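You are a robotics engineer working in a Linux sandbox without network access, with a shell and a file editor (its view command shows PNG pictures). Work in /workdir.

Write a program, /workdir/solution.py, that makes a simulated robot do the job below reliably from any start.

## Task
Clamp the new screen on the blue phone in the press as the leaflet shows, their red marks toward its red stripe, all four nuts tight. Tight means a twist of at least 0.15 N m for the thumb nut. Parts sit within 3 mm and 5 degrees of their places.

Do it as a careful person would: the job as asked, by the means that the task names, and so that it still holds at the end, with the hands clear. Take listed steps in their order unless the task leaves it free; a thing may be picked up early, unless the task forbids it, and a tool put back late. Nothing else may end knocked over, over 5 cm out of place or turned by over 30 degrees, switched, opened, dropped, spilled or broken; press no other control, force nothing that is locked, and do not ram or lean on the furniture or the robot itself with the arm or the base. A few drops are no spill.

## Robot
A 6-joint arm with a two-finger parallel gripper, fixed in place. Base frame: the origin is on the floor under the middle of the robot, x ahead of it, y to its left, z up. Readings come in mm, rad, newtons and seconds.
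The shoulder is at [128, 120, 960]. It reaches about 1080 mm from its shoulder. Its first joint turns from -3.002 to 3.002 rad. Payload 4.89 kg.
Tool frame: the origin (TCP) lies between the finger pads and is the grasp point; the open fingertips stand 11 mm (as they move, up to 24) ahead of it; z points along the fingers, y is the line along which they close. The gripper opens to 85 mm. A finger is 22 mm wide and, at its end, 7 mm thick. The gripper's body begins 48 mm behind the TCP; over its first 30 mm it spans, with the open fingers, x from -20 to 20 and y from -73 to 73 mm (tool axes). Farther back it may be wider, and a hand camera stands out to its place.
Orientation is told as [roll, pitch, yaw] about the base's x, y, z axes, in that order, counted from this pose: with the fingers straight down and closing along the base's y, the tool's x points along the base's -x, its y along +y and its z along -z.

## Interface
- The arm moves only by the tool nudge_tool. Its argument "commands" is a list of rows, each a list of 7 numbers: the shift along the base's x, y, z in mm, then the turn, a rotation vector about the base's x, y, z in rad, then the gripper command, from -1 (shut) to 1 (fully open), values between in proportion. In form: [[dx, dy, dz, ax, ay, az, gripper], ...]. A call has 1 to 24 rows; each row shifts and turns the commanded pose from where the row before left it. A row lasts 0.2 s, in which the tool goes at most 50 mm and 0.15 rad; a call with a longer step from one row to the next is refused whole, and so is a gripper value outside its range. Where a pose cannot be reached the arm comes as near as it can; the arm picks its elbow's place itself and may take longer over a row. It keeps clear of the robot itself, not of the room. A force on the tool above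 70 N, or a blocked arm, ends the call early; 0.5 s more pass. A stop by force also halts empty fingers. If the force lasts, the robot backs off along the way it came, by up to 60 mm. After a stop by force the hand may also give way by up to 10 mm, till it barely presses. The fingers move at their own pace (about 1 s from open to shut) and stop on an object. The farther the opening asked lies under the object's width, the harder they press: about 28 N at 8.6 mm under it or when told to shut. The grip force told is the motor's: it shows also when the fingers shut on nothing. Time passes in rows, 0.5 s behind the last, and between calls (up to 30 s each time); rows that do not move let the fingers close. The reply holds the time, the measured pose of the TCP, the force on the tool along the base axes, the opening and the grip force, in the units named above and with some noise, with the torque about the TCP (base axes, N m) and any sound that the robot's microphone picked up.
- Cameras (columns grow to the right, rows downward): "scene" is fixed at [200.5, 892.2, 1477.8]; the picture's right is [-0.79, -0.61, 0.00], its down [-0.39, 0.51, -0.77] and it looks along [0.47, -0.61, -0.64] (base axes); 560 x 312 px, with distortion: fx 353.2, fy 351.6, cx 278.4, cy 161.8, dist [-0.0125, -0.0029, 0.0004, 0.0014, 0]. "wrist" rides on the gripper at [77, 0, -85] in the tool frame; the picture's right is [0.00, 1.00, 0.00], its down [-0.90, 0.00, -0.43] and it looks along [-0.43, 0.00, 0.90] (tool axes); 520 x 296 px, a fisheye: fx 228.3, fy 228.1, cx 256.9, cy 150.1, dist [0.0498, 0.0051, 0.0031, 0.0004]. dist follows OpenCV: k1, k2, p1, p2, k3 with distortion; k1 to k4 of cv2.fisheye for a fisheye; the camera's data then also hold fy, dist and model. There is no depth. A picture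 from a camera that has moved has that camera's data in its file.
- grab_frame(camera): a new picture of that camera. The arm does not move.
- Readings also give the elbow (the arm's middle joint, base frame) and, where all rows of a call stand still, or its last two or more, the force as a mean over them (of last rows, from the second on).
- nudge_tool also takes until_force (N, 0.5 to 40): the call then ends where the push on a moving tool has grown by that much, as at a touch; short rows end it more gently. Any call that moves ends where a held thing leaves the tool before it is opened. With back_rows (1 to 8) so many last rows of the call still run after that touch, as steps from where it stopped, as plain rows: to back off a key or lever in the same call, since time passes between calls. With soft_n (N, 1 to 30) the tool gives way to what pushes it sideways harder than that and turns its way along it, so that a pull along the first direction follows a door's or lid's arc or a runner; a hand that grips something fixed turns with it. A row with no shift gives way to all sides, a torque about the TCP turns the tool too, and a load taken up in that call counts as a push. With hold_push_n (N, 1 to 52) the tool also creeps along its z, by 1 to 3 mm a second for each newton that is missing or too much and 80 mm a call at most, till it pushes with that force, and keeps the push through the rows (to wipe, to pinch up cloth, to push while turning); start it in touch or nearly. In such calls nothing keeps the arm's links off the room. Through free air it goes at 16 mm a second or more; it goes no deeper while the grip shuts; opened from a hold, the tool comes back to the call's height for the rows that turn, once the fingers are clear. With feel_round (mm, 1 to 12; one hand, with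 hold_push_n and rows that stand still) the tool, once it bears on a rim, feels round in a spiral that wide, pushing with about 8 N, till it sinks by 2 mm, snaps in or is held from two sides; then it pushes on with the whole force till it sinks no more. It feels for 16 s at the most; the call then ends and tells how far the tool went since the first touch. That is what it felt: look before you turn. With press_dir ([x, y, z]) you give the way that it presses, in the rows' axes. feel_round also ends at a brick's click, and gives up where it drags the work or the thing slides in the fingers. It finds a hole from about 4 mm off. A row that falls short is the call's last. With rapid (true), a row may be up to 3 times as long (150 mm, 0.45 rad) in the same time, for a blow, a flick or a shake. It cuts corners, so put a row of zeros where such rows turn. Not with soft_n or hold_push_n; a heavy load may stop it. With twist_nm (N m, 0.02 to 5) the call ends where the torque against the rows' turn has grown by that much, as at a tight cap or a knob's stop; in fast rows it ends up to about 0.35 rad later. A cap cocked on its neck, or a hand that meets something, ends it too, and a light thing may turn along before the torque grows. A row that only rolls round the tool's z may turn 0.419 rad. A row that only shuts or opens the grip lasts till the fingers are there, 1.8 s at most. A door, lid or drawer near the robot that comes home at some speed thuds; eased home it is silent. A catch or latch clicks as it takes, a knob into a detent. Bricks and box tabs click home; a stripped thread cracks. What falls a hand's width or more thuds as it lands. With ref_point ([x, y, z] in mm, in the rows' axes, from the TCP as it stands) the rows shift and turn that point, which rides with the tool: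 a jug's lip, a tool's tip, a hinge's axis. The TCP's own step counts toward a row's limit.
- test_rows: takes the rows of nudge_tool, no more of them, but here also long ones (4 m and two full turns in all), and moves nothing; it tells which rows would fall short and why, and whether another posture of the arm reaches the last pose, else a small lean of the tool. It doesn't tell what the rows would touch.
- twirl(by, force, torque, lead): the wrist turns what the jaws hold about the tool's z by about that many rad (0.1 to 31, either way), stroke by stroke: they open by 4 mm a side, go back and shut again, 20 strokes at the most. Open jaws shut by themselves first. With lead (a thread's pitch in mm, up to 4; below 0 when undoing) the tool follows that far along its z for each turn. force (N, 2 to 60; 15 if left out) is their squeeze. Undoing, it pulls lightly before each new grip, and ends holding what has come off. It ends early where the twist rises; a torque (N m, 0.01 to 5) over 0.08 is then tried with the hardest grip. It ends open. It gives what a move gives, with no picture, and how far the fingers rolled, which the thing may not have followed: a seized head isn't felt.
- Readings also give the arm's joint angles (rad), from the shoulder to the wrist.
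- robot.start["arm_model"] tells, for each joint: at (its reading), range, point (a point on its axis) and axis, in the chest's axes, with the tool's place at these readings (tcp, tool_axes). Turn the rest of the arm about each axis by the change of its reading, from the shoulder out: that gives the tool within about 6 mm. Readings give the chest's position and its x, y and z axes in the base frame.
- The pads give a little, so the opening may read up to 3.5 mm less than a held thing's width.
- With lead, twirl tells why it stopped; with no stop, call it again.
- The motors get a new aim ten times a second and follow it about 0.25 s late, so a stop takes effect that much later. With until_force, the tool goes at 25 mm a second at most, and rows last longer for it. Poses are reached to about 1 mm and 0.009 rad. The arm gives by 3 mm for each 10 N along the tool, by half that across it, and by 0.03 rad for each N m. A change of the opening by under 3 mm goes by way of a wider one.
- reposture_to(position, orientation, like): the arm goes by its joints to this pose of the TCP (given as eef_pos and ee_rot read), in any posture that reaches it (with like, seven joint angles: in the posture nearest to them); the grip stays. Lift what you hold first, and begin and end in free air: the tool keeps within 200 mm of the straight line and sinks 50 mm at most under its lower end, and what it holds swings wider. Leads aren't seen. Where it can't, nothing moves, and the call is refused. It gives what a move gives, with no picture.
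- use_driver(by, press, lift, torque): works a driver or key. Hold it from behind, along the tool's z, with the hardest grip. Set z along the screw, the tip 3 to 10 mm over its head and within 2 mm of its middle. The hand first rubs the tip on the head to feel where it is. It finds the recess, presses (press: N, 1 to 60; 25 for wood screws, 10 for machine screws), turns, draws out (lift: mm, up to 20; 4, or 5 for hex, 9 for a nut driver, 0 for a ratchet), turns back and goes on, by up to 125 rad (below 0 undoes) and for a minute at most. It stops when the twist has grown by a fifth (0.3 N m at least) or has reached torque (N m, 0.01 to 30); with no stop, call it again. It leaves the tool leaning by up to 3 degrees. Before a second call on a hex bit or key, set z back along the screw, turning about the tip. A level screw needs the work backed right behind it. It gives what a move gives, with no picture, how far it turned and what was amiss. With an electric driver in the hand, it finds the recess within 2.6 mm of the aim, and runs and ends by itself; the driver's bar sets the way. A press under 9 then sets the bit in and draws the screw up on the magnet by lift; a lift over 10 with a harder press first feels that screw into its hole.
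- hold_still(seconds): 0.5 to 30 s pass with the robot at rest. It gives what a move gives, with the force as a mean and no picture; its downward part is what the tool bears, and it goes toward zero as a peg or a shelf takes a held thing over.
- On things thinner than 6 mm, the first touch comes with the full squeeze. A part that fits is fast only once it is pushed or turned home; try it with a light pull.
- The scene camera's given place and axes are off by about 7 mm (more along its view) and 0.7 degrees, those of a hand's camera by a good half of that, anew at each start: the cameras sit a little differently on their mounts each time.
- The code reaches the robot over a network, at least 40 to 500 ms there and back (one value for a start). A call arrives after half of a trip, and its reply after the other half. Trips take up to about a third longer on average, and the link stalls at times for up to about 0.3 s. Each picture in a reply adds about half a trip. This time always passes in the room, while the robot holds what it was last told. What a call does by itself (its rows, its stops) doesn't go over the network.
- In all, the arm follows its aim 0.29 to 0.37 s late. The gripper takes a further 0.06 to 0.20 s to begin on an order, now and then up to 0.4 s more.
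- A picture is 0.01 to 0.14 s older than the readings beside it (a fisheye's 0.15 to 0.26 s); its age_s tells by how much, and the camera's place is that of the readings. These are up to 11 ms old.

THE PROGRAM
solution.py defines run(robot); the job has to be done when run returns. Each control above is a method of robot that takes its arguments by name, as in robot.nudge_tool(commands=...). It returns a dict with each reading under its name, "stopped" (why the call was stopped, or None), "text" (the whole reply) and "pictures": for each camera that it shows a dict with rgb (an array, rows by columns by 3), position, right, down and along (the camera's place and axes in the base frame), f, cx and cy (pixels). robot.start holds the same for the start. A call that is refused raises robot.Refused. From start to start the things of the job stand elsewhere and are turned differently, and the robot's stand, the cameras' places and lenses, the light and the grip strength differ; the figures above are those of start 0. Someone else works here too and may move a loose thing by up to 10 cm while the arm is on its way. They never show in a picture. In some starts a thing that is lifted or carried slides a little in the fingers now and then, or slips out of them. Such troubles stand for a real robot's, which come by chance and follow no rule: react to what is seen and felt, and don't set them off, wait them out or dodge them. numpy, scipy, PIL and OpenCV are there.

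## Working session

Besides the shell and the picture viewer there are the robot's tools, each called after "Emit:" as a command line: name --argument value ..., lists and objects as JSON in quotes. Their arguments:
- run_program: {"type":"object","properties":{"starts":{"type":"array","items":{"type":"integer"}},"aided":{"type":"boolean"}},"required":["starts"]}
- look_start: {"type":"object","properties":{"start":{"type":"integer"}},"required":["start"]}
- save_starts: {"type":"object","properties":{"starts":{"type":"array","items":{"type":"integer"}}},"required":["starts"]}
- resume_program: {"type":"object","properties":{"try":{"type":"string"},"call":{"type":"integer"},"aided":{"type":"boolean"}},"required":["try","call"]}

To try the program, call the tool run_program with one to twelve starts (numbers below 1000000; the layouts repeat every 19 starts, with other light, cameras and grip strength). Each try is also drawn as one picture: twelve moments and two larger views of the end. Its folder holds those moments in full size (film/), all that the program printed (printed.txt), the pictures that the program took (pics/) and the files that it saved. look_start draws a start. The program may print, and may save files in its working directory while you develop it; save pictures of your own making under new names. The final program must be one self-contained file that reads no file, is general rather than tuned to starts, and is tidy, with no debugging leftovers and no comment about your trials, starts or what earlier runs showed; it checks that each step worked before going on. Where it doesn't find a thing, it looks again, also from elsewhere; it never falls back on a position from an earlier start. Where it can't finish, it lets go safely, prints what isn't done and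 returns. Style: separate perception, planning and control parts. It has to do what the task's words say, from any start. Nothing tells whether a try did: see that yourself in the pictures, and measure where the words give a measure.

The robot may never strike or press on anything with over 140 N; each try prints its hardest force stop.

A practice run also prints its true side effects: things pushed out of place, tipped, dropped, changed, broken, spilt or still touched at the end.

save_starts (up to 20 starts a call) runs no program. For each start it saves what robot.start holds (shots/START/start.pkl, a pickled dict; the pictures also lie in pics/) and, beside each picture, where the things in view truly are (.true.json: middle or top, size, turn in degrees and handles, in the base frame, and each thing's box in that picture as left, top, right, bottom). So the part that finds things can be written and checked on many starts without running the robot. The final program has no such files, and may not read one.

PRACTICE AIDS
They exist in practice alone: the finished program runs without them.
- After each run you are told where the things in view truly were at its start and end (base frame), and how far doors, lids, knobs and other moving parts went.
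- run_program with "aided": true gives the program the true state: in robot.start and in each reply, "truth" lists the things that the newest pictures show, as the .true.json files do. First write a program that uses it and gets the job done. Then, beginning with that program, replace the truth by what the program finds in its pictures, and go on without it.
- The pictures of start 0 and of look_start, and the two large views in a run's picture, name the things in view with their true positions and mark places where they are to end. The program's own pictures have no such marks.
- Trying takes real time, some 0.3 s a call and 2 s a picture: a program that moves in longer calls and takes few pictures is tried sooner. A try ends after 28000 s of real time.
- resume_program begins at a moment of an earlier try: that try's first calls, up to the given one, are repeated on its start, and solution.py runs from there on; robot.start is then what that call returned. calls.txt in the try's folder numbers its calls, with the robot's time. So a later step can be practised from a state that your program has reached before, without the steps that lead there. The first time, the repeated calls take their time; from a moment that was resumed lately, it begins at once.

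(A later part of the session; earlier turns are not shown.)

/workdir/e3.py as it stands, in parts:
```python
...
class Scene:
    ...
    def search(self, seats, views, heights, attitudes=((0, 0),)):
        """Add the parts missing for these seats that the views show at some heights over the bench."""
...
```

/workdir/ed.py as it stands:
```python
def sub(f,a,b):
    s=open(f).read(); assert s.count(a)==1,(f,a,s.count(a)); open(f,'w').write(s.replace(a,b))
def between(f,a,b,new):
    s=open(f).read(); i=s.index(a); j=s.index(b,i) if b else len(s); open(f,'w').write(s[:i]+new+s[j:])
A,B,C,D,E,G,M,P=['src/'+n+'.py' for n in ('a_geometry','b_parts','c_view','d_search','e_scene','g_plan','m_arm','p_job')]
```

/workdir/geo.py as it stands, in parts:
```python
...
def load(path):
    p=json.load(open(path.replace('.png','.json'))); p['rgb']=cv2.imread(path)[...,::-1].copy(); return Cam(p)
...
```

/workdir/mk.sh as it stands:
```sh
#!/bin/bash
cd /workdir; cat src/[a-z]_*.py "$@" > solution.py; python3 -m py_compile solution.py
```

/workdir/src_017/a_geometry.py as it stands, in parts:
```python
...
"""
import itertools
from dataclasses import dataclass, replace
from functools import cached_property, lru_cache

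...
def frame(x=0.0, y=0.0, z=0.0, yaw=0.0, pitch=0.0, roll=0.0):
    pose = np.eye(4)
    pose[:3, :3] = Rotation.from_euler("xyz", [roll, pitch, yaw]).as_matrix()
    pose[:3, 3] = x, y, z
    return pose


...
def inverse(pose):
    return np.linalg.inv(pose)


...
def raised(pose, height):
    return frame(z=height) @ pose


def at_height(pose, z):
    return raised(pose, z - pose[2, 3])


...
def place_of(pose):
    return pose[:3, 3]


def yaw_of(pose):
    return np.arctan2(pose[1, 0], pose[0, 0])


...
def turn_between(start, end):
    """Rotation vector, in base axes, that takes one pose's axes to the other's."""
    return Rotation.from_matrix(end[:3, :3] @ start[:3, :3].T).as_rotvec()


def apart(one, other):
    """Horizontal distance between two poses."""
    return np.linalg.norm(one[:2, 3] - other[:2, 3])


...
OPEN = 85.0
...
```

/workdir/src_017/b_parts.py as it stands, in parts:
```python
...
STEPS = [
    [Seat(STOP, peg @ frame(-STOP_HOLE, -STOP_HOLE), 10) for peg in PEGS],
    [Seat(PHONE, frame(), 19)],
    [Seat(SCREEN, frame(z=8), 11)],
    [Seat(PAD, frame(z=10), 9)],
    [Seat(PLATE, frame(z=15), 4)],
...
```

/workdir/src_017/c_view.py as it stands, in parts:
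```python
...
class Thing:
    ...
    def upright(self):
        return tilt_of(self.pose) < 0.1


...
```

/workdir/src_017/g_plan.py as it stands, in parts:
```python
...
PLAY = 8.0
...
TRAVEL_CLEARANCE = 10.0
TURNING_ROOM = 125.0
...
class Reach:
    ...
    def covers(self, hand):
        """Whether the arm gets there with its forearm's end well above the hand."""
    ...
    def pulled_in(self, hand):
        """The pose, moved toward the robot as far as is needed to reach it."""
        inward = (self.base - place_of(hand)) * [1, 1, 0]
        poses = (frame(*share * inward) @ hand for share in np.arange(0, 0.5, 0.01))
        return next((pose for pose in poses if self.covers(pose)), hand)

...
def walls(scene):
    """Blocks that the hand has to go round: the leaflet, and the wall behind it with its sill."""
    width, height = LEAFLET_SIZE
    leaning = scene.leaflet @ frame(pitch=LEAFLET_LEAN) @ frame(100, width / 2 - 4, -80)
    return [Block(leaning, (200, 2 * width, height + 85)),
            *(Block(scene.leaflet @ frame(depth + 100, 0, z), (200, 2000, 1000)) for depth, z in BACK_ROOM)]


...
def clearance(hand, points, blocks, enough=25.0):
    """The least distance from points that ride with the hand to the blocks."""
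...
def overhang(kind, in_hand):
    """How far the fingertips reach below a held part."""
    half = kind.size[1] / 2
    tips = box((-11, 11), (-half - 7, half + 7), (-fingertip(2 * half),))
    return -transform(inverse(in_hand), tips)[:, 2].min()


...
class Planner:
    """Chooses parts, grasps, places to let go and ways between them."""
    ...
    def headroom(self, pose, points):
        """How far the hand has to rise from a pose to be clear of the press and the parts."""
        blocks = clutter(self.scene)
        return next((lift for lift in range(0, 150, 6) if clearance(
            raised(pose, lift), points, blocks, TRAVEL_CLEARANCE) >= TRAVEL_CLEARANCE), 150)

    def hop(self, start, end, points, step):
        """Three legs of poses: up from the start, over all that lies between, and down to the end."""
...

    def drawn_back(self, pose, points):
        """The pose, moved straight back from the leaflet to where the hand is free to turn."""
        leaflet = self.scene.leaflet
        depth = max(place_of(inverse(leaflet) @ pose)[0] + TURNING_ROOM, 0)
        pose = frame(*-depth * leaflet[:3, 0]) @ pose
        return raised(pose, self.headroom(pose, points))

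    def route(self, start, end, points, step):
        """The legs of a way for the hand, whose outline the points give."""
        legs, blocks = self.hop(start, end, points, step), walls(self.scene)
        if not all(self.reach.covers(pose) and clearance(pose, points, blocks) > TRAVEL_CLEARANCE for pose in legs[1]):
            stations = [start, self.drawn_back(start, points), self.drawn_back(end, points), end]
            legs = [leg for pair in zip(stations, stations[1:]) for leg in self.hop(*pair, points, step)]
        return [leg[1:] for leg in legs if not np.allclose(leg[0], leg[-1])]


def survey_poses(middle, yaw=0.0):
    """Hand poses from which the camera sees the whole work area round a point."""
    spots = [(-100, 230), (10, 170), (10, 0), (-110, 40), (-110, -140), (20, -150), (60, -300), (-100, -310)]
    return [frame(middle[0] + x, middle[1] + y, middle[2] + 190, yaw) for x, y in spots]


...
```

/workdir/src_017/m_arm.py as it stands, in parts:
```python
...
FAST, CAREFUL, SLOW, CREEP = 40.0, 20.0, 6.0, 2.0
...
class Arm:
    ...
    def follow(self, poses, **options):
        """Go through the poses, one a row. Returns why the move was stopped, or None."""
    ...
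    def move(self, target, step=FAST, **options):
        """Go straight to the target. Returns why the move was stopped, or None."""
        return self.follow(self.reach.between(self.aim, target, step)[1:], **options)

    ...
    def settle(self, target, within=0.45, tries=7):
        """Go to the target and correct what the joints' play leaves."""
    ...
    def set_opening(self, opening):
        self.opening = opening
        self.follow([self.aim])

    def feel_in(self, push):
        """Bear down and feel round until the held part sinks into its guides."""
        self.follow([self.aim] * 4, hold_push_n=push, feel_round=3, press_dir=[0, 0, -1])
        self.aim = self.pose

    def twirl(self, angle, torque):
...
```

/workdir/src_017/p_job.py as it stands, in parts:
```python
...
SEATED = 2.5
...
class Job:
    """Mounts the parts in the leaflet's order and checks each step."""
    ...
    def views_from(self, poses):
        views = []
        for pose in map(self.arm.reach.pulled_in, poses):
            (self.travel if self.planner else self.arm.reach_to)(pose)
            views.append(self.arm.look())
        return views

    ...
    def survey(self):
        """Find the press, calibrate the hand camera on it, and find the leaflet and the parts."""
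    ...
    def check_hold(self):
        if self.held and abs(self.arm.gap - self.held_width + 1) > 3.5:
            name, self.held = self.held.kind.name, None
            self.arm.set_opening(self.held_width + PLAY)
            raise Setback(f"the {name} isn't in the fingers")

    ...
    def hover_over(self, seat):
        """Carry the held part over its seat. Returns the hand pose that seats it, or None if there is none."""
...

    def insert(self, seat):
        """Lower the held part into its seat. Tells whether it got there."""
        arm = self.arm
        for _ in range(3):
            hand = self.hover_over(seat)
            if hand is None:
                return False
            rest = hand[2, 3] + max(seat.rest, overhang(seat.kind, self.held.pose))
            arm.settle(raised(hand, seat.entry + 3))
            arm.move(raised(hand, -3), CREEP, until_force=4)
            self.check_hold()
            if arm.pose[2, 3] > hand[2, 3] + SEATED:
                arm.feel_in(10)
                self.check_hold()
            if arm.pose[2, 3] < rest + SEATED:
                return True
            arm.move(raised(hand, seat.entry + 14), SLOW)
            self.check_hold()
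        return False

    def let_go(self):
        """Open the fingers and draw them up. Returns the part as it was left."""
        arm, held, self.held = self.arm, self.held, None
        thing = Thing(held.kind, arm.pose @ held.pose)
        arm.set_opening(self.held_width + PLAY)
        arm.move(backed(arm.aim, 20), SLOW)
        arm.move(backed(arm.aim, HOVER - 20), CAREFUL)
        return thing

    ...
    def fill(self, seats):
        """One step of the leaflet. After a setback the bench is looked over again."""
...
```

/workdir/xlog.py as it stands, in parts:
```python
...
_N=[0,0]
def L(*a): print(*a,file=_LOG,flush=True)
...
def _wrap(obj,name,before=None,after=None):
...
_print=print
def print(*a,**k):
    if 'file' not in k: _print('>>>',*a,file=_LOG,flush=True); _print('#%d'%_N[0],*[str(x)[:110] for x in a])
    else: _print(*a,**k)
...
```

```bash
cd /workdir && python3 - <<'EOF'
from ed import *
sub(A,"import itertools\n","import itertools\nfrom contextlib import suppress\n")
sub(P,"""        views = []
        for pose in map(self.arm.reach.pulled_in, poses):
            (self.travel if self.planner else self.arm.reach_to)(pose)
""","""        \"\"\"Pictures from these poses, or from as near to them as the arm gets.\"\"\"
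        views = []
        for pose in map(self.arm.reach.pulled_in, poses):
            with suppress(Setback):
                (self.travel if self.planner else self.arm.reach_to)(pose)
""")
between(G,"    def drawn_back(","def survey_poses",'''    def drawn_back(self, pose, points):
        """Two stations on the way from a pose to where the hand is free to turn: back from the leaflet, then upright."""
        leaflet = self.scene.leaflet
        depth = max(place_of(inverse(leaflet) @ pose)[0] + TURNING_ROOM, 0)
        back = frame(*-depth * leaflet[:3, 0]) @ pose
        stations = [raised(pose, self.headroom(pose, points)) for pose in (back, frame(*place_of(back), yaw_of(back)))]
        return [stations[0], self.reach.pulled_in(stations[1])]

    def route(self, start, end, points, step):
        """The legs of a way for the hand, whose outline the points give."""
        legs, blocks = self.hop(start, end, points, step), walls(self.scene)
        if not all(self.reach.covers(pose) and clearance(pose, points, blocks) > TRAVEL_CLEARANCE for pose in legs[1]):
            stations = [start, *self.drawn_back(start, points), *self.drawn_back(end, points)[::-1], end]
            legs = [leg for pair in zip(stations, stations[1:]) for leg in self.hop(*pair, points, step)]
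        return [leg[1:] for leg in legs if not np.allclose(leg[0], leg[-1], atol=0.012)]


''')
between(P,"    def insert(self, seat):","    def let_go(",'''    def slide_down(self, z, enough):
        """Lower the held part toward a height. Where a guide pushes it aside, go on straight down from there."""
        arm = self.arm
        for force in (4, 6, 6):
            before = arm.pose[2, 3]
            arm.move(at_height(arm.aim, z), CREEP, until_force=force)
            self.check_hold()
            if not enough < arm.pose[2, 3] < before - 1:
                return

    def insert(self, seat):
        """Lower the held part into its seat. Tells whether it got there."""
        arm = self.arm
        for _ in range(3):
            hand = self.hover_over(seat)
            if hand is None:
                return False
            seated = hand[2, 3] + max(overhang(seat.kind, self.held.pose), 0) + SEATED
            arm.settle(raised(hand, seat.entry + 3))
            self.slide_down(hand[2, 3] - 3, seated + seat.rest)
            if arm.pose[2, 3] > seated:
                arm.feel_in(10)
                self.check_hold()
            if arm.pose[2, 3] < seated + seat.rest:
                return True
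            arm.move(raised(hand, seat.entry + 14), SLOW)
            self.check_hold()
        return False

''')
EOF
cat > xfeel.py <<'EOF'


# ---- development: resync after a feel that ran out ----
_RNG=np.random.default_rng()
_ins=Job.insert
def _ins2(job,seat):
    r=_ins(job,seat)
    if not r: return r
    arm=job.arm
    stop=arm.follow([arm.aim]*4,hold_push_n=10,feel_round=3,press_dir=[0,0,-1]); arm.aim=arm.pose
    job._v=None
    if not stop:
        v=job._v=str(_RNG.choice(['soft','repo','repo_open'])); job._p=arm.pose
        try:
            if v=='soft': arm.follow([arm.aim]*6,soft_n=1); arm.aim=arm.pose
            if v=='repo_open': arm.set_opening(job.held_width+PLAY)
            if v!='soft':
                arm.reading=arm.robot.reposture_to(position=list(arm.reading['eef_pos']),orientation=list(arm.reading['ee_rot']),like=list(arm.reading['joint angles'])); arm.aim=arm.pose
        except arm.robot.Refused as e: L('REFUSED',e)
        job._q=arm.pose
    return r
Job.insert=_ins2
def _after(r,job):
    if getattr(job,'_v',None):
        L('RESYNC',job._v,r.kind.name,'call',place_of(job._q)-place_of(job._p),np.degrees(turn_between(job._p,job._q)),'then',place_of(job.arm.pose)[:2]-place_of(job._q)[:2],np.degrees(turn_between(job._q,job.arm.pose))); job._v=None
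_wrap(Job,'let_go',after=_after)
_all=STEPS
def _do(job):
    job.survey()
    for seats in STEPS[:4]: job.fill(seats)
Job.do=_do
EOF
./mk.sh xlog.py xfeel.py && echo ok
```

```text
ok
```

Emit:
run_program --starts '[61,63,65,66,68,70]'

```text
start 61: the program ran to its end; ended at 424 s after 256 calls; force stops 0; side effects: none; picture: runs/018_start61/film.png
truly, at the start (base frame, mm): blue phone middle [676.0, 399.0, 756.0], turned -91.0 degrees; new screen middle [678.0, 491.0, 753.0], turned -91.0 degrees; yellow rubber pad middle [830.0, 396.0, 754.0], turned -91.0 degrees; pressure plate middle [831.0, 488.0, 756.0], turned -91.0 degrees; clamp bar middle [863.0, 118.0, 744.0], turned -117.0 degrees; clamp bar middle [924.0, -2.0, 744.0], turned -25.0 degrees; corner stop middle [716.0, 15.0, 749.0], turned -15.0 degrees; nylon washer middle [783.0, 161.0, 754.0], turned -96.0 degrees; corner stop middle [642.0, 254.0, 749.0], turned -137.0 degrees; nylon washer middle [778.0, 115.0, 754.0], turned -96.0 degrees; corner stop middle [648.0, 32.0, 749.0], turned -96.0 degrees; nylon washer middle [773.0, 70.0, 754.0], turned -96.0 degrees; corner stop middle [633.0, 138.0, 749.0], turned -155.0 degrees; nylon washer middle [768.0, 24.0, 754.0], turned -96.0 degrees; thumb nut middle [701.0, 143.0, 748.0], turned 164.0 degrees; thumb nut middle [710.0, 87.0, 748.0], turned -3.0 degrees
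truly, at the end (base frame, mm): blue phone middle [768.0, 255.0, 756.0], turned -90.0 degrees; new screen middle [767.0, 256.0, 761.0], turned -90.0 degrees; yellow rubber pad middle [767.0, 255.0, 765.0], turned -90.0 degrees; pressure plate middle [831.0, 488.0, 756.0], turned -91.0 degrees; clamp bar middle [863.0, 118.0, 744.0], turned -117.0 degrees; clamp bar middle [924.0, -2.0, 744.0], turned -25.0 degrees; corner stop middle [701.0, 224.0, 761.0], turned 1.0 degrees; nylon washer middle [783.0, 161.0, 754.0], turned -96.0 degrees; corner stop middle [701.0, 286.0, 761.0], turned -90.0 degrees; nylon washer middle [778.0, 115.0, 754.0], turned -96.0 degrees; corner stop middle [835.0, 286.0, 761.0], turned 179.0 degrees; nylon washer middle [773.0, 70.0, 754.0], turned -96.0 degrees; corner stop middle [835.0, 224.0, 761.0], turned 90.0 degrees; nylon washer middle [768.0, 24.0, 754.0], turned -96.0 degrees; thumb nut middle [701.0, 143.0, 748.0], turned 164.0 degrees; thumb nut middle [710.0, 87.0, 748.0], turned -3.0 degrees
#256 Not done: mounting a pressure plate, mounting a clamp bar, mounting a clamp bar, mounting a washer, mounting a

start 63: the program ran to its end; ended at 542 s after 333 calls; force stops 0; side effects: none; picture: runs/018_start63/film.png
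truly, at the start (base frame, mm): blue phone middle [685.0, 544.0, 756.0], turned -90.0 degrees; new screen middle [685.0, 636.0, 753.0], turned -90.0 degrees; yellow rubber pad middle [839.0, 544.0, 754.0], turned -90.0 degrees; pressure plate middle [839.0, 636.0, 756.0], turned -90.0 degrees; clamp bar middle [838.0, 204.0, 744.0], turned -91.0 degrees; clamp bar middle [882.0, 235.0, 744.0], turned -91.0 degrees; corner stop middle [624.0, 293.0, 749.0], turned 92.0 degrees; nylon washer middle [762.0, 292.0, 754.0], turned -87.0 degrees; corner stop middle [612.0, 199.0, 749.0], turned -84.0 degrees; nylon washer middle [765.0, 246.0, 754.0], turned -87.0 degrees; corner stop middle [624.0, 355.0, 749.0], turned 0.0 degrees; nylon washer middle [767.0, 200.0, 754.0], turned -87.0 degrees; corner stop middle [694.0, 156.0, 749.0], turned -176.0 degrees; nylon washer middle [770.0, 154.0, 754.0], turned -87.0 degrees; thumb nut middle [593.0, 463.0, 748.0], turned -170.0 degrees; thumb nut middle [875.0, 325.0, 748.0], turned -127.0 degrees
truly, at the end (base frame, mm): blue phone middle [768.0, 405.0, 756.0], turned -90.0 degrees; new screen middle [768.0, 405.0, 761.0], turned -89.0 degrees; yellow rubber pad middle [768.0, 405.0, 765.0], turned -89.0 degrees; pressure plate middle [839.0, 636.0, 756.0], turned -90.0 degrees; clamp bar middle [838.0, 204.0, 744.0], turned -91.0 degrees; clamp bar middle [882.0, 235.0, 744.0], turned -91.0 degrees; corner stop middle [835.0, 374.0, 761.0], turned 90.0 degrees; nylon washer middle [762.0, 292.0, 754.0], turned -87.0 degrees; corner stop middle [835.0, 436.0, 762.0], turned 179.0 degrees; nylon washer middle [765.0, 246.0, 754.0], turned -87.0 degrees; corner stop middle [701.0, 374.0, 761.0], turned 0.0 degrees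; nylon washer middle [767.0, 200.0, 754.0], turned -87.0 degrees; corner stop middle [701.0, 436.0, 761.0], turned -91.0 degrees; nylon washer middle [770.0, 154.0, 754.0], turned -87.0 degrees; thumb nut middle [593.0, 463.0, 748.0], turned -170.0 degrees; thumb nut middle [875.0, 325.0, 748.0], turned -127.0 degrees
#333 Not done: mounting a pressure plate, mounting a clamp bar, mounting a clamp bar, mounting a washer, mounting a

start 65: the program ran to its end; ended at 464 s after 268 calls; force stops 0; side effects: none; picture: runs/018_start65/film.png
truly, at the start (base frame, mm): blue phone middle [735.0, 444.0, 756.0], turned -90.0 degrees; new screen middle [735.0, 536.0, 753.0], turned -90.0 degrees; yellow rubber pad middle [889.0, 444.0, 754.0], turned -90.0 degrees; pressure plate middle [889.0, 536.0, 756.0], turned -90.0 degrees; clamp bar middle [887.0, 136.0, 744.0], turned -96.0 degrees; clamp bar middle [932.0, 156.0, 744.0], turned -88.0 degrees; corner stop middle [729.0, 219.0, 749.0], turned 98.0 degrees; nylon washer middle [827.0, 216.0, 754.0], turned -100.0 degrees; corner stop middle [681.0, 30.0, 749.0], turned -164.0 degrees; nylon washer middle [818.0, 171.0, 754.0], turned -100.0 degrees; corner stop middle [680.0, 230.0, 749.0], turned 63.0 degrees; nylon washer middle [810.0, 126.0, 754.0], turned -100.0 degrees; corner stop middle [712.0, 105.0, 749.0], turned -47.0 degrees; nylon washer middle [802.0, 80.0, 754.0], turned -100.0 degrees; thumb nut middle [931.0, 358.0, 748.0], turned -165.0 degrees; thumb nut middle [681.0, 328.0, 748.0], turned -59.0 degrees
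truly, at the end (base frame, mm): blue phone middle [817.0, 305.0, 756.0], turned -90.0 degrees; new screen middle [817.0, 304.0, 761.0], turned -90.0 degrees; yellow rubber pad middle [817.0, 304.0, 765.0], turned -90.0 degrees; pressure plate middle [889.0, 536.0, 756.0], turned -90.0 degrees; clamp bar middle [887.0, 136.0, 744.0], turned -96.0 degrees; clamp bar middle [932.0, 156.0, 744.0], turned -88.0 degrees; corner stop middle [751.0, 274.0, 762.0], turned 1.0 degrees; nylon washer middle [827.0, 216.0, 754.0], turned -100.0 degrees; corner stop middle [885.0, 335.0, 761.0], turned -178.0 degrees; nylon washer middle [818.0, 171.0, 754.0], turned -100.0 degrees; corner stop middle [884.0, 274.0, 761.0], turned 94.0 degrees; nylon washer middle [810.0, 126.0, 754.0], turned -100.0 degrees; corner stop middle [751.0, 335.0, 761.0], turned -91.0 degrees; nylon washer middle [802.0, 80.0, 754.0], turned -100.0 degrees; thumb nut middle [931.0, 358.0, 748.0], turned -165.0 degrees; thumb nut middle [681.0, 328.0, 748.0], turned -59.0 degrees
#268 Not done: mounting a pressure plate, mounting a clamp bar, mounting a clamp bar, mounting a washer, mounting a

start 66: the program ran to its end; ended at 516 s after 323 calls; force stops 0; side effects: none; picture: runs/018_start66/film.png
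truly, at the start (base frame, mm): blue phone middle [659.0, 542.0, 756.0], turned -97.0 degrees; new screen middle [670.0, 634.0, 753.0], turned -97.0 degrees; yellow rubber pad middle [812.0, 524.0, 754.0], turned -97.0 degrees; pressure plate middle [823.0, 615.0, 756.0], turned -97.0 degrees; clamp bar middle [834.0, 257.0, 744.0], turned -86.0 degrees; clamp bar middle [882.0, 244.0, 744.0], turned -89.0 degrees; corner stop middle [693.0, 258.0, 749.0], turned 5.0 degrees; nylon washer middle [759.0, 272.0, 754.0], turned -83.0 degrees; corner stop middle [597.0, 198.0, 749.0], turned -69.0 degrees; nylon washer middle [765.0, 226.0, 754.0], turned -83.0 degrees; corner stop middle [854.0, 141.0, 749.0], turned 165.0 degrees; nylon washer middle [770.0, 181.0, 754.0], turned -83.0 degrees; corner stop middle [633.0, 252.0, 749.0], turned -149.0 degrees; nylon washer middle [775.0, 135.0, 754.0], turned -83.0 degrees; thumb nut middle [679.0, 120.0, 748.0], turned -116.0 degrees; thumb nut middle [677.0, 319.0, 748.0], turned 63.0 degrees
truly, at the end (base frame, mm): blue phone middle [768.0, 405.0, 756.0], turned -89.0 degrees; new screen middle [768.0, 405.0, 761.0], turned -89.0 degrees; yellow rubber pad middle [769.0, 405.0, 765.0], turned -89.0 degrees; pressure plate middle [823.0, 615.0, 756.0], turned -97.0 degrees; clamp bar middle [834.0, 257.0, 744.0], turned -86.0 degrees; clamp bar middle [882.0, 244.0, 744.0], turned -89.0 degrees; corner stop middle [702.0, 374.0, 762.0], turned -3.0 degrees; nylon washer middle [759.0, 272.0, 754.0], turned -83.0 degrees; corner stop middle [701.0, 436.0, 761.0], turned -89.0 degrees; nylon washer middle [765.0, 226.0, 754.0], turned -83.0 degrees; corner stop middle [835.0, 375.0, 761.0], turned 86.0 degrees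; nylon washer middle [770.0, 181.0, 754.0], turned -83.0 degrees; corner stop middle [834.0, 436.0, 761.0], turned 178.0 degrees; nylon washer middle [775.0, 135.0, 754.0], turned -83.0 degrees; thumb nut middle [679.0, 120.0, 748.0], turned -116.0 degrees; thumb nut middle [677.0, 319.0, 748.0], turned 63.0 degrees
#98 Looking again: the corner stop isn't in the fingers
#323 Not done: mounting a pressure plate, mounting a clamp bar, mounting a clamp bar, mounting a washer, mounting a

start 68: the program ran to its end; ended at 431 s after 256 calls; force stops 0; side effects: none; picture: runs/018_start68/film.png
truly, at the start (base frame, mm): blue phone middle [658.0, 454.0, 756.0], turned -89.0 degrees; new screen middle [656.0, 546.0, 753.0], turned -89.0 degrees; yellow rubber pad middle [812.0, 457.0, 754.0], turned -89.0 degrees; pressure plate middle [810.0, 549.0, 756.0], turned -89.0 degrees; clamp bar middle [827.0, 79.0, 744.0], turned -98.0 degrees; clamp bar middle [880.0, 125.0, 744.0], turned -94.0 degrees; corner stop middle [646.0, 257.0, 749.0], turned 28.0 degrees; nylon washer middle [767.0, 185.0, 754.0], turned -88.0 degrees; corner stop middle [687.0, 84.0, 749.0], turned -171.0 degrees; nylon washer middle [768.0, 139.0, 754.0], turned -88.0 degrees; corner stop middle [676.0, 139.0, 749.0], turned -120.0 degrees; nylon washer middle [769.0, 93.0, 754.0], turned -88.0 degrees; corner stop middle [620.0, 105.0, 749.0], turned 143.0 degrees; nylon washer middle [771.0, 47.0, 754.0], turned -88.0 degrees; thumb nut middle [829.0, 192.0, 748.0], turned -103.0 degrees; thumb nut middle [626.0, 347.0, 748.0], turned -121.0 degrees
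truly, at the end (base frame, mm): blue phone middle [768.0, 305.0, 756.0], turned -91.0 degrees; new screen middle [768.0, 305.0, 761.0], turned -91.0 degrees; yellow rubber pad middle [768.0, 305.0, 765.0], turned -91.0 degrees; pressure plate middle [810.0, 549.0, 756.0], turned -89.0 degrees; clamp bar middle [827.0, 79.0, 744.0], turned -98.0 degrees; clamp bar middle [880.0, 125.0, 744.0], turned -94.0 degrees; corner stop middle [701.0, 275.0, 761.0], turned 2.0 degrees; nylon washer middle [767.0, 185.0, 754.0], turned -88.0 degrees; corner stop middle [834.0, 336.0, 761.0], turned 179.0 degrees; nylon washer middle [768.0, 139.0, 754.0], turned -88.0 degrees; corner stop middle [702.0, 336.0, 762.0], turned -88.0 degrees; nylon washer middle [769.0, 93.0, 754.0], turned -88.0 degrees; corner stop middle [834.0, 274.0, 761.0], turned 93.0 degrees; nylon washer middle [771.0, 47.0, 754.0], turned -88.0 degrees; thumb nut middle [829.0, 192.0, 748.0], turned -103.0 degrees; thumb nut middle [626.0, 347.0, 748.0], turned -121.0 degrees
#256 Not done: mounting a pressure plate, mounting a clamp bar, mounting a clamp bar, mounting a washer, mounting a

start 70: the program ran to its end; ended at 480 s after 249 calls; force stops 0; side effects: none; picture: runs/018_start70/film.png
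truly, at the start (base frame, mm): blue phone middle [662.0, 428.0, 756.0], turned -86.0 degrees; new screen middle [656.0, 520.0, 753.0], turned -86.0 degrees; yellow rubber pad middle [816.0, 438.0, 754.0], turned -86.0 degrees; pressure plate middle [809.0, 530.0, 756.0], turned -86.0 degrees; clamp bar middle [828.0, 152.0, 744.0], turned -87.0 degrees; clamp bar middle [884.0, 151.0, 744.0], turned -88.0 degrees; corner stop middle [696.0, 197.0, 749.0], turned -103.0 degrees; nylon washer middle [776.0, 203.0, 754.0], turned -89.0 degrees; corner stop middle [713.0, 114.0, 749.0], turned -90.0 degrees; nylon washer middle [777.0, 157.0, 754.0], turned -89.0 degrees; corner stop middle [649.0, 271.0, 749.0], turned -22.0 degrees; nylon washer middle [778.0, 111.0, 754.0], turned -89.0 degrees; corner stop middle [653.0, 97.0, 749.0], turned 12.0 degrees; nylon washer middle [778.0, 65.0, 754.0], turned -89.0 degrees; thumb nut middle [612.0, 197.0, 748.0], turned -107.0 degrees; thumb nut middle [944.0, 57.0, 748.0], turned 168.0 degrees
truly, at the end (base frame, mm): blue phone middle [768.0, 305.0, 756.0], turned -90.0 degrees; new screen middle [769.0, 305.0, 761.0], turned -90.0 degrees; yellow rubber pad middle [769.0, 306.0, 765.0], turned -90.0 degrees; pressure plate middle [809.0, 530.0, 756.0], turned -86.0 degrees; clamp bar middle [828.0, 152.0, 744.0], turned -87.0 degrees; clamp bar middle [884.0, 151.0, 744.0], turned -88.0 degrees; corner stop middle [835.0, 336.0, 761.0], turned -180.0 degrees; nylon washer middle [776.0, 203.0, 754.0], turned -89.0 degrees; corner stop middle [702.0, 336.0, 761.0], turned -88.0 degrees; nylon washer middle [777.0, 157.0, 754.0], turned -89.0 degrees; corner stop middle [701.0, 275.0, 761.0], turned 2.0 degrees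; nylon washer middle [778.0, 111.0, 754.0], turned -89.0 degrees; corner stop middle [835.0, 275.0, 761.0], turned 89.0 degrees; nylon washer middle [778.0, 65.0, 754.0], turned -89.0 degrees; thumb nut middle [612.0, 197.0, 748.0], turned -107.0 degrees; thumb nut middle [944.0, 57.0, 748.0], turned 168.0 degrees
#249 Not done: mounting a pressure plate, mounting a clamp bar, mounting a clamp bar, mounting a washer, mounting a
```

```bash
cd /workdir; grep -h "RESYNC\|REFUSED" runs/018_*/log.txt | sed -e 's/  */ /g' | sort | cut -c1-170; grep -h -B1 " repos" runs/018_start61/log.txt | cut -c1-260 | head -6; grep -c feel_round runs/018_*/log.txt
```

```text
RESYNC repo blue phone call [-0.1 0.1 0.1] [-0.11 -0. -0.4 ] then [0. 0.1] [-0. -0. 0.52]
RESYNC repo blue phone call [-0.5 0.1 -0.1] [-0.11 0. 0.11] then [ 0.9 -0.2] [ 0. 0. -0.11]
RESYNC repo rubber pad call [-0.1 0.2 0.1] [ 0. -0. -0.29] then [ 0.6 -1.1] [-0. 0. 0.4]
RESYNC repo_open corner stop call [1. 0.4 0.1] [-0.11 -0. -0.06] then [0.5 0.5] [0. 0. 0.]
RESYNC repo_open new screen call [ 0. -0.1 0.2] [ 0. -0. -0.06] then [ 0.2 -1.1] [-0. 0. 0.06]
RESYNC soft blue phone call [-0.1 0. 0. ] [0. 0. 0.] then [ 0.4 -1.4] [0. 0. 0.]
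RESYNC soft blue phone call [0. 0. 0.] [-0.11 -0.06 0.11] then [-1.2 1.3] [0.4 0.13 2.01]
RESYNC soft rubber pad call [0.1 0. 0. ] [0. 0. 0.11] then [-0.7 0.8] [0.06 0. 0.47]
runs/018_start61/log.txt:7
runs/018_start63/log.txt:7
runs/018_start65/log.txt:7
runs/018_start66/log.txt:9
runs/018_start68/log.txt:7
runs/018_start70/log.txt:7
```

```bash
cd /workdir && python3 - <<'EOF'
from ed import *
sub(M,'''        self.follow([self.aim] * 4, hold_push_n=push, feel_round=3, press_dir=[0, 0, -1])
        self.aim = self.pose
''','''        if not self.follow([self.aim] * 4, hold_push_n=push, feel_round=3, press_dir=[0, 0, -1]):
            self.stay()

    def stay(self):
        """Make the measured pose the commanded one; a feel that runs out leaves the two apart."""
        with suppress(self.robot.Refused):
            self.reading = self.robot.reposture_to(position=self.reading["eef_pos"], orientation=self.reading["ee_rot"],
                                                   like=self.reading["joint angles"])
        self.aim = self.pose
''')
EOF
cat > t25.py <<'EOF'
import re,glob,sys,numpy as np
np.set_printoptions(suppress=True,linewidth=200,precision=1)
def pose(l):
    m=re.search(r' t [\d.]+ \[(.*?)\] \[(.*?)\] F \[(.*?)\] \[(.*?)\]',l); return np.array(m[1].split(','),float),np.array(m[2].split(),float)
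R=[]
for f in sorted(sum([glob.glob(f'runs/{r}_*/log.txt') for r in sys.argv[1:]],[])):
    L=[l for l in open(f).read().split('\n') if ' nudge' in l or ' twirl' in l]
    for i,l in enumerate(L[:-3]):
        if ' twirl' in l and ' twirl' not in L[i+1]:
            p=pose(l); q=next(pose(x) for x in L[i+1:i+4] if pose(x)[0][2]>p[0][2]+10); R.append([np.linalg.norm((q[0]-p[0])[:2]),np.abs(q[1]-p[1]).max()])
print(len(R)); print(np.percentile(R,[50,90,99,100],axis=0))
EOF
python3 t25.py 017; python3 -c "
import pickle; s=pickle.load(open('/workdir/shots/0/start.pkl','rb')); print(type(s['eef_pos']),type(s['ee_rot']),type(s['joint angles']),type(s['eef_pos'][0]))"
cat > xdrop.py <<'EOF'


# ---- development: let go of parts on the way ----
import pickle as _pickle
_RNG=np.random.default_rng()
_PROFILES=[{'corner stop':2,'clamp bar':3,'thumb nut':1},{'blue phone':2,'new screen':2,'rubber pad':1,'pressure plate':2},{'washer':4,'thumb nut':3},{'new screen':1,'pressure plate':1,'clamp bar':2,'washer':2}]
_D={'rows':None,'truth':[],'job':None,'left':dict(_PROFILES[_RNG.integers(len(_PROFILES))])}
_next=Planner.next_move
def _next2(p,seats):
    r=_next(p,seats); _D['rescue']=bool(r) and r[2] is None; return r
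Planner.next_move=_next2
_pick=Job.pick
def _pick2(job,thing,grasp):
    _D['job']=job; _D['rows']=None
    r=_pick(job,thing,grasp)
    if not _D['rescue'] and _D['left'].get(thing.kind.name,0)>0 and _RNG.random()<0.8: _D['rows']=int(_RNG.integers(0,13))
    return r
Job.pick=_pick2
class _Drop:
    def __init__(s,r): s.r=r; s.start=r.start; s.Refused=r.Refused
    def __getattr__(s,n): return getattr(s.r,n)
    def grab_frame(s,**k):
        l=s.r.grab_frame(**k)
        if 'truth' in l: _D['truth'].append((_N[0]+1,l['truth'])); _pickle.dump(_D['truth'],open('truth.pkl','wb'))
        return l
    def nudge_tool(s,commands,**k):
        job=_D['job']
        if job and job.held and _D['rows'] is not None:
            if k or any(abs(r[0])+abs(r[1])+abs(r[2])<1e-9 for r in commands): _D['rows']=None
            elif _D['rows']<len(commands) or (len(commands)<3 and commands[0][2]<0):
                i=min(_D['rows'],len(commands)-1); _D['rows']=None; g=commands[0][6]; _D['left'][job.held.kind.name]-=1
                wide=2*(job.held_width+10)/OPEN-1
                L('DROP',job.held.kind.name,'at',place_of(job.arm.aim@job.held.pose)+np.sum([r[:3] for r in commands[:i+1]],0)-place_of(job.scene.press))
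                _print('#%d'%_N[0],'DROP',job.held.kind.name)
                s.r.nudge_tool(commands=[r[:6]+[wide if j>=i else g] for j,r in enumerate(commands)])
                return s.r.nudge_tool(commands=[[0]*6+[g]])
            else: _D['rows']-=len(commands)
        return s.r.nudge_tool(commands=commands,**k)
_fill=Job.fill
def _fill2(job,seats):
    try: _fill(job,seats)
    except Setback as e:
        print('GIVEUP',e)
        raise
Job.fill=_fill2
SPARE_TRIES=12
FIRST_TURN=7.0
Job.tighten=lambda j:None
_run2=run
def run(robot):
    _run2(_Drop(robot))
EOF
sed -i "s/_print('#%d'%_N\[0\],\*\[str(x)\[:110\] for x in a\])/_print('#%d'%_N[0],*[str(x).replace('Looking again: ','')[:70] for x in a])/; s/>6000/>7000/" xlog.py
./mk.sh xlog.py xdrop.py && echo ok
```

```text
180
[[0.5 0. ]
 [1.1 0.1]
 [2.  0.1]
 [2.6 0.1]]
<class 'list'> <class 'list'> <class 'list'> <class 'float'>
ok
```

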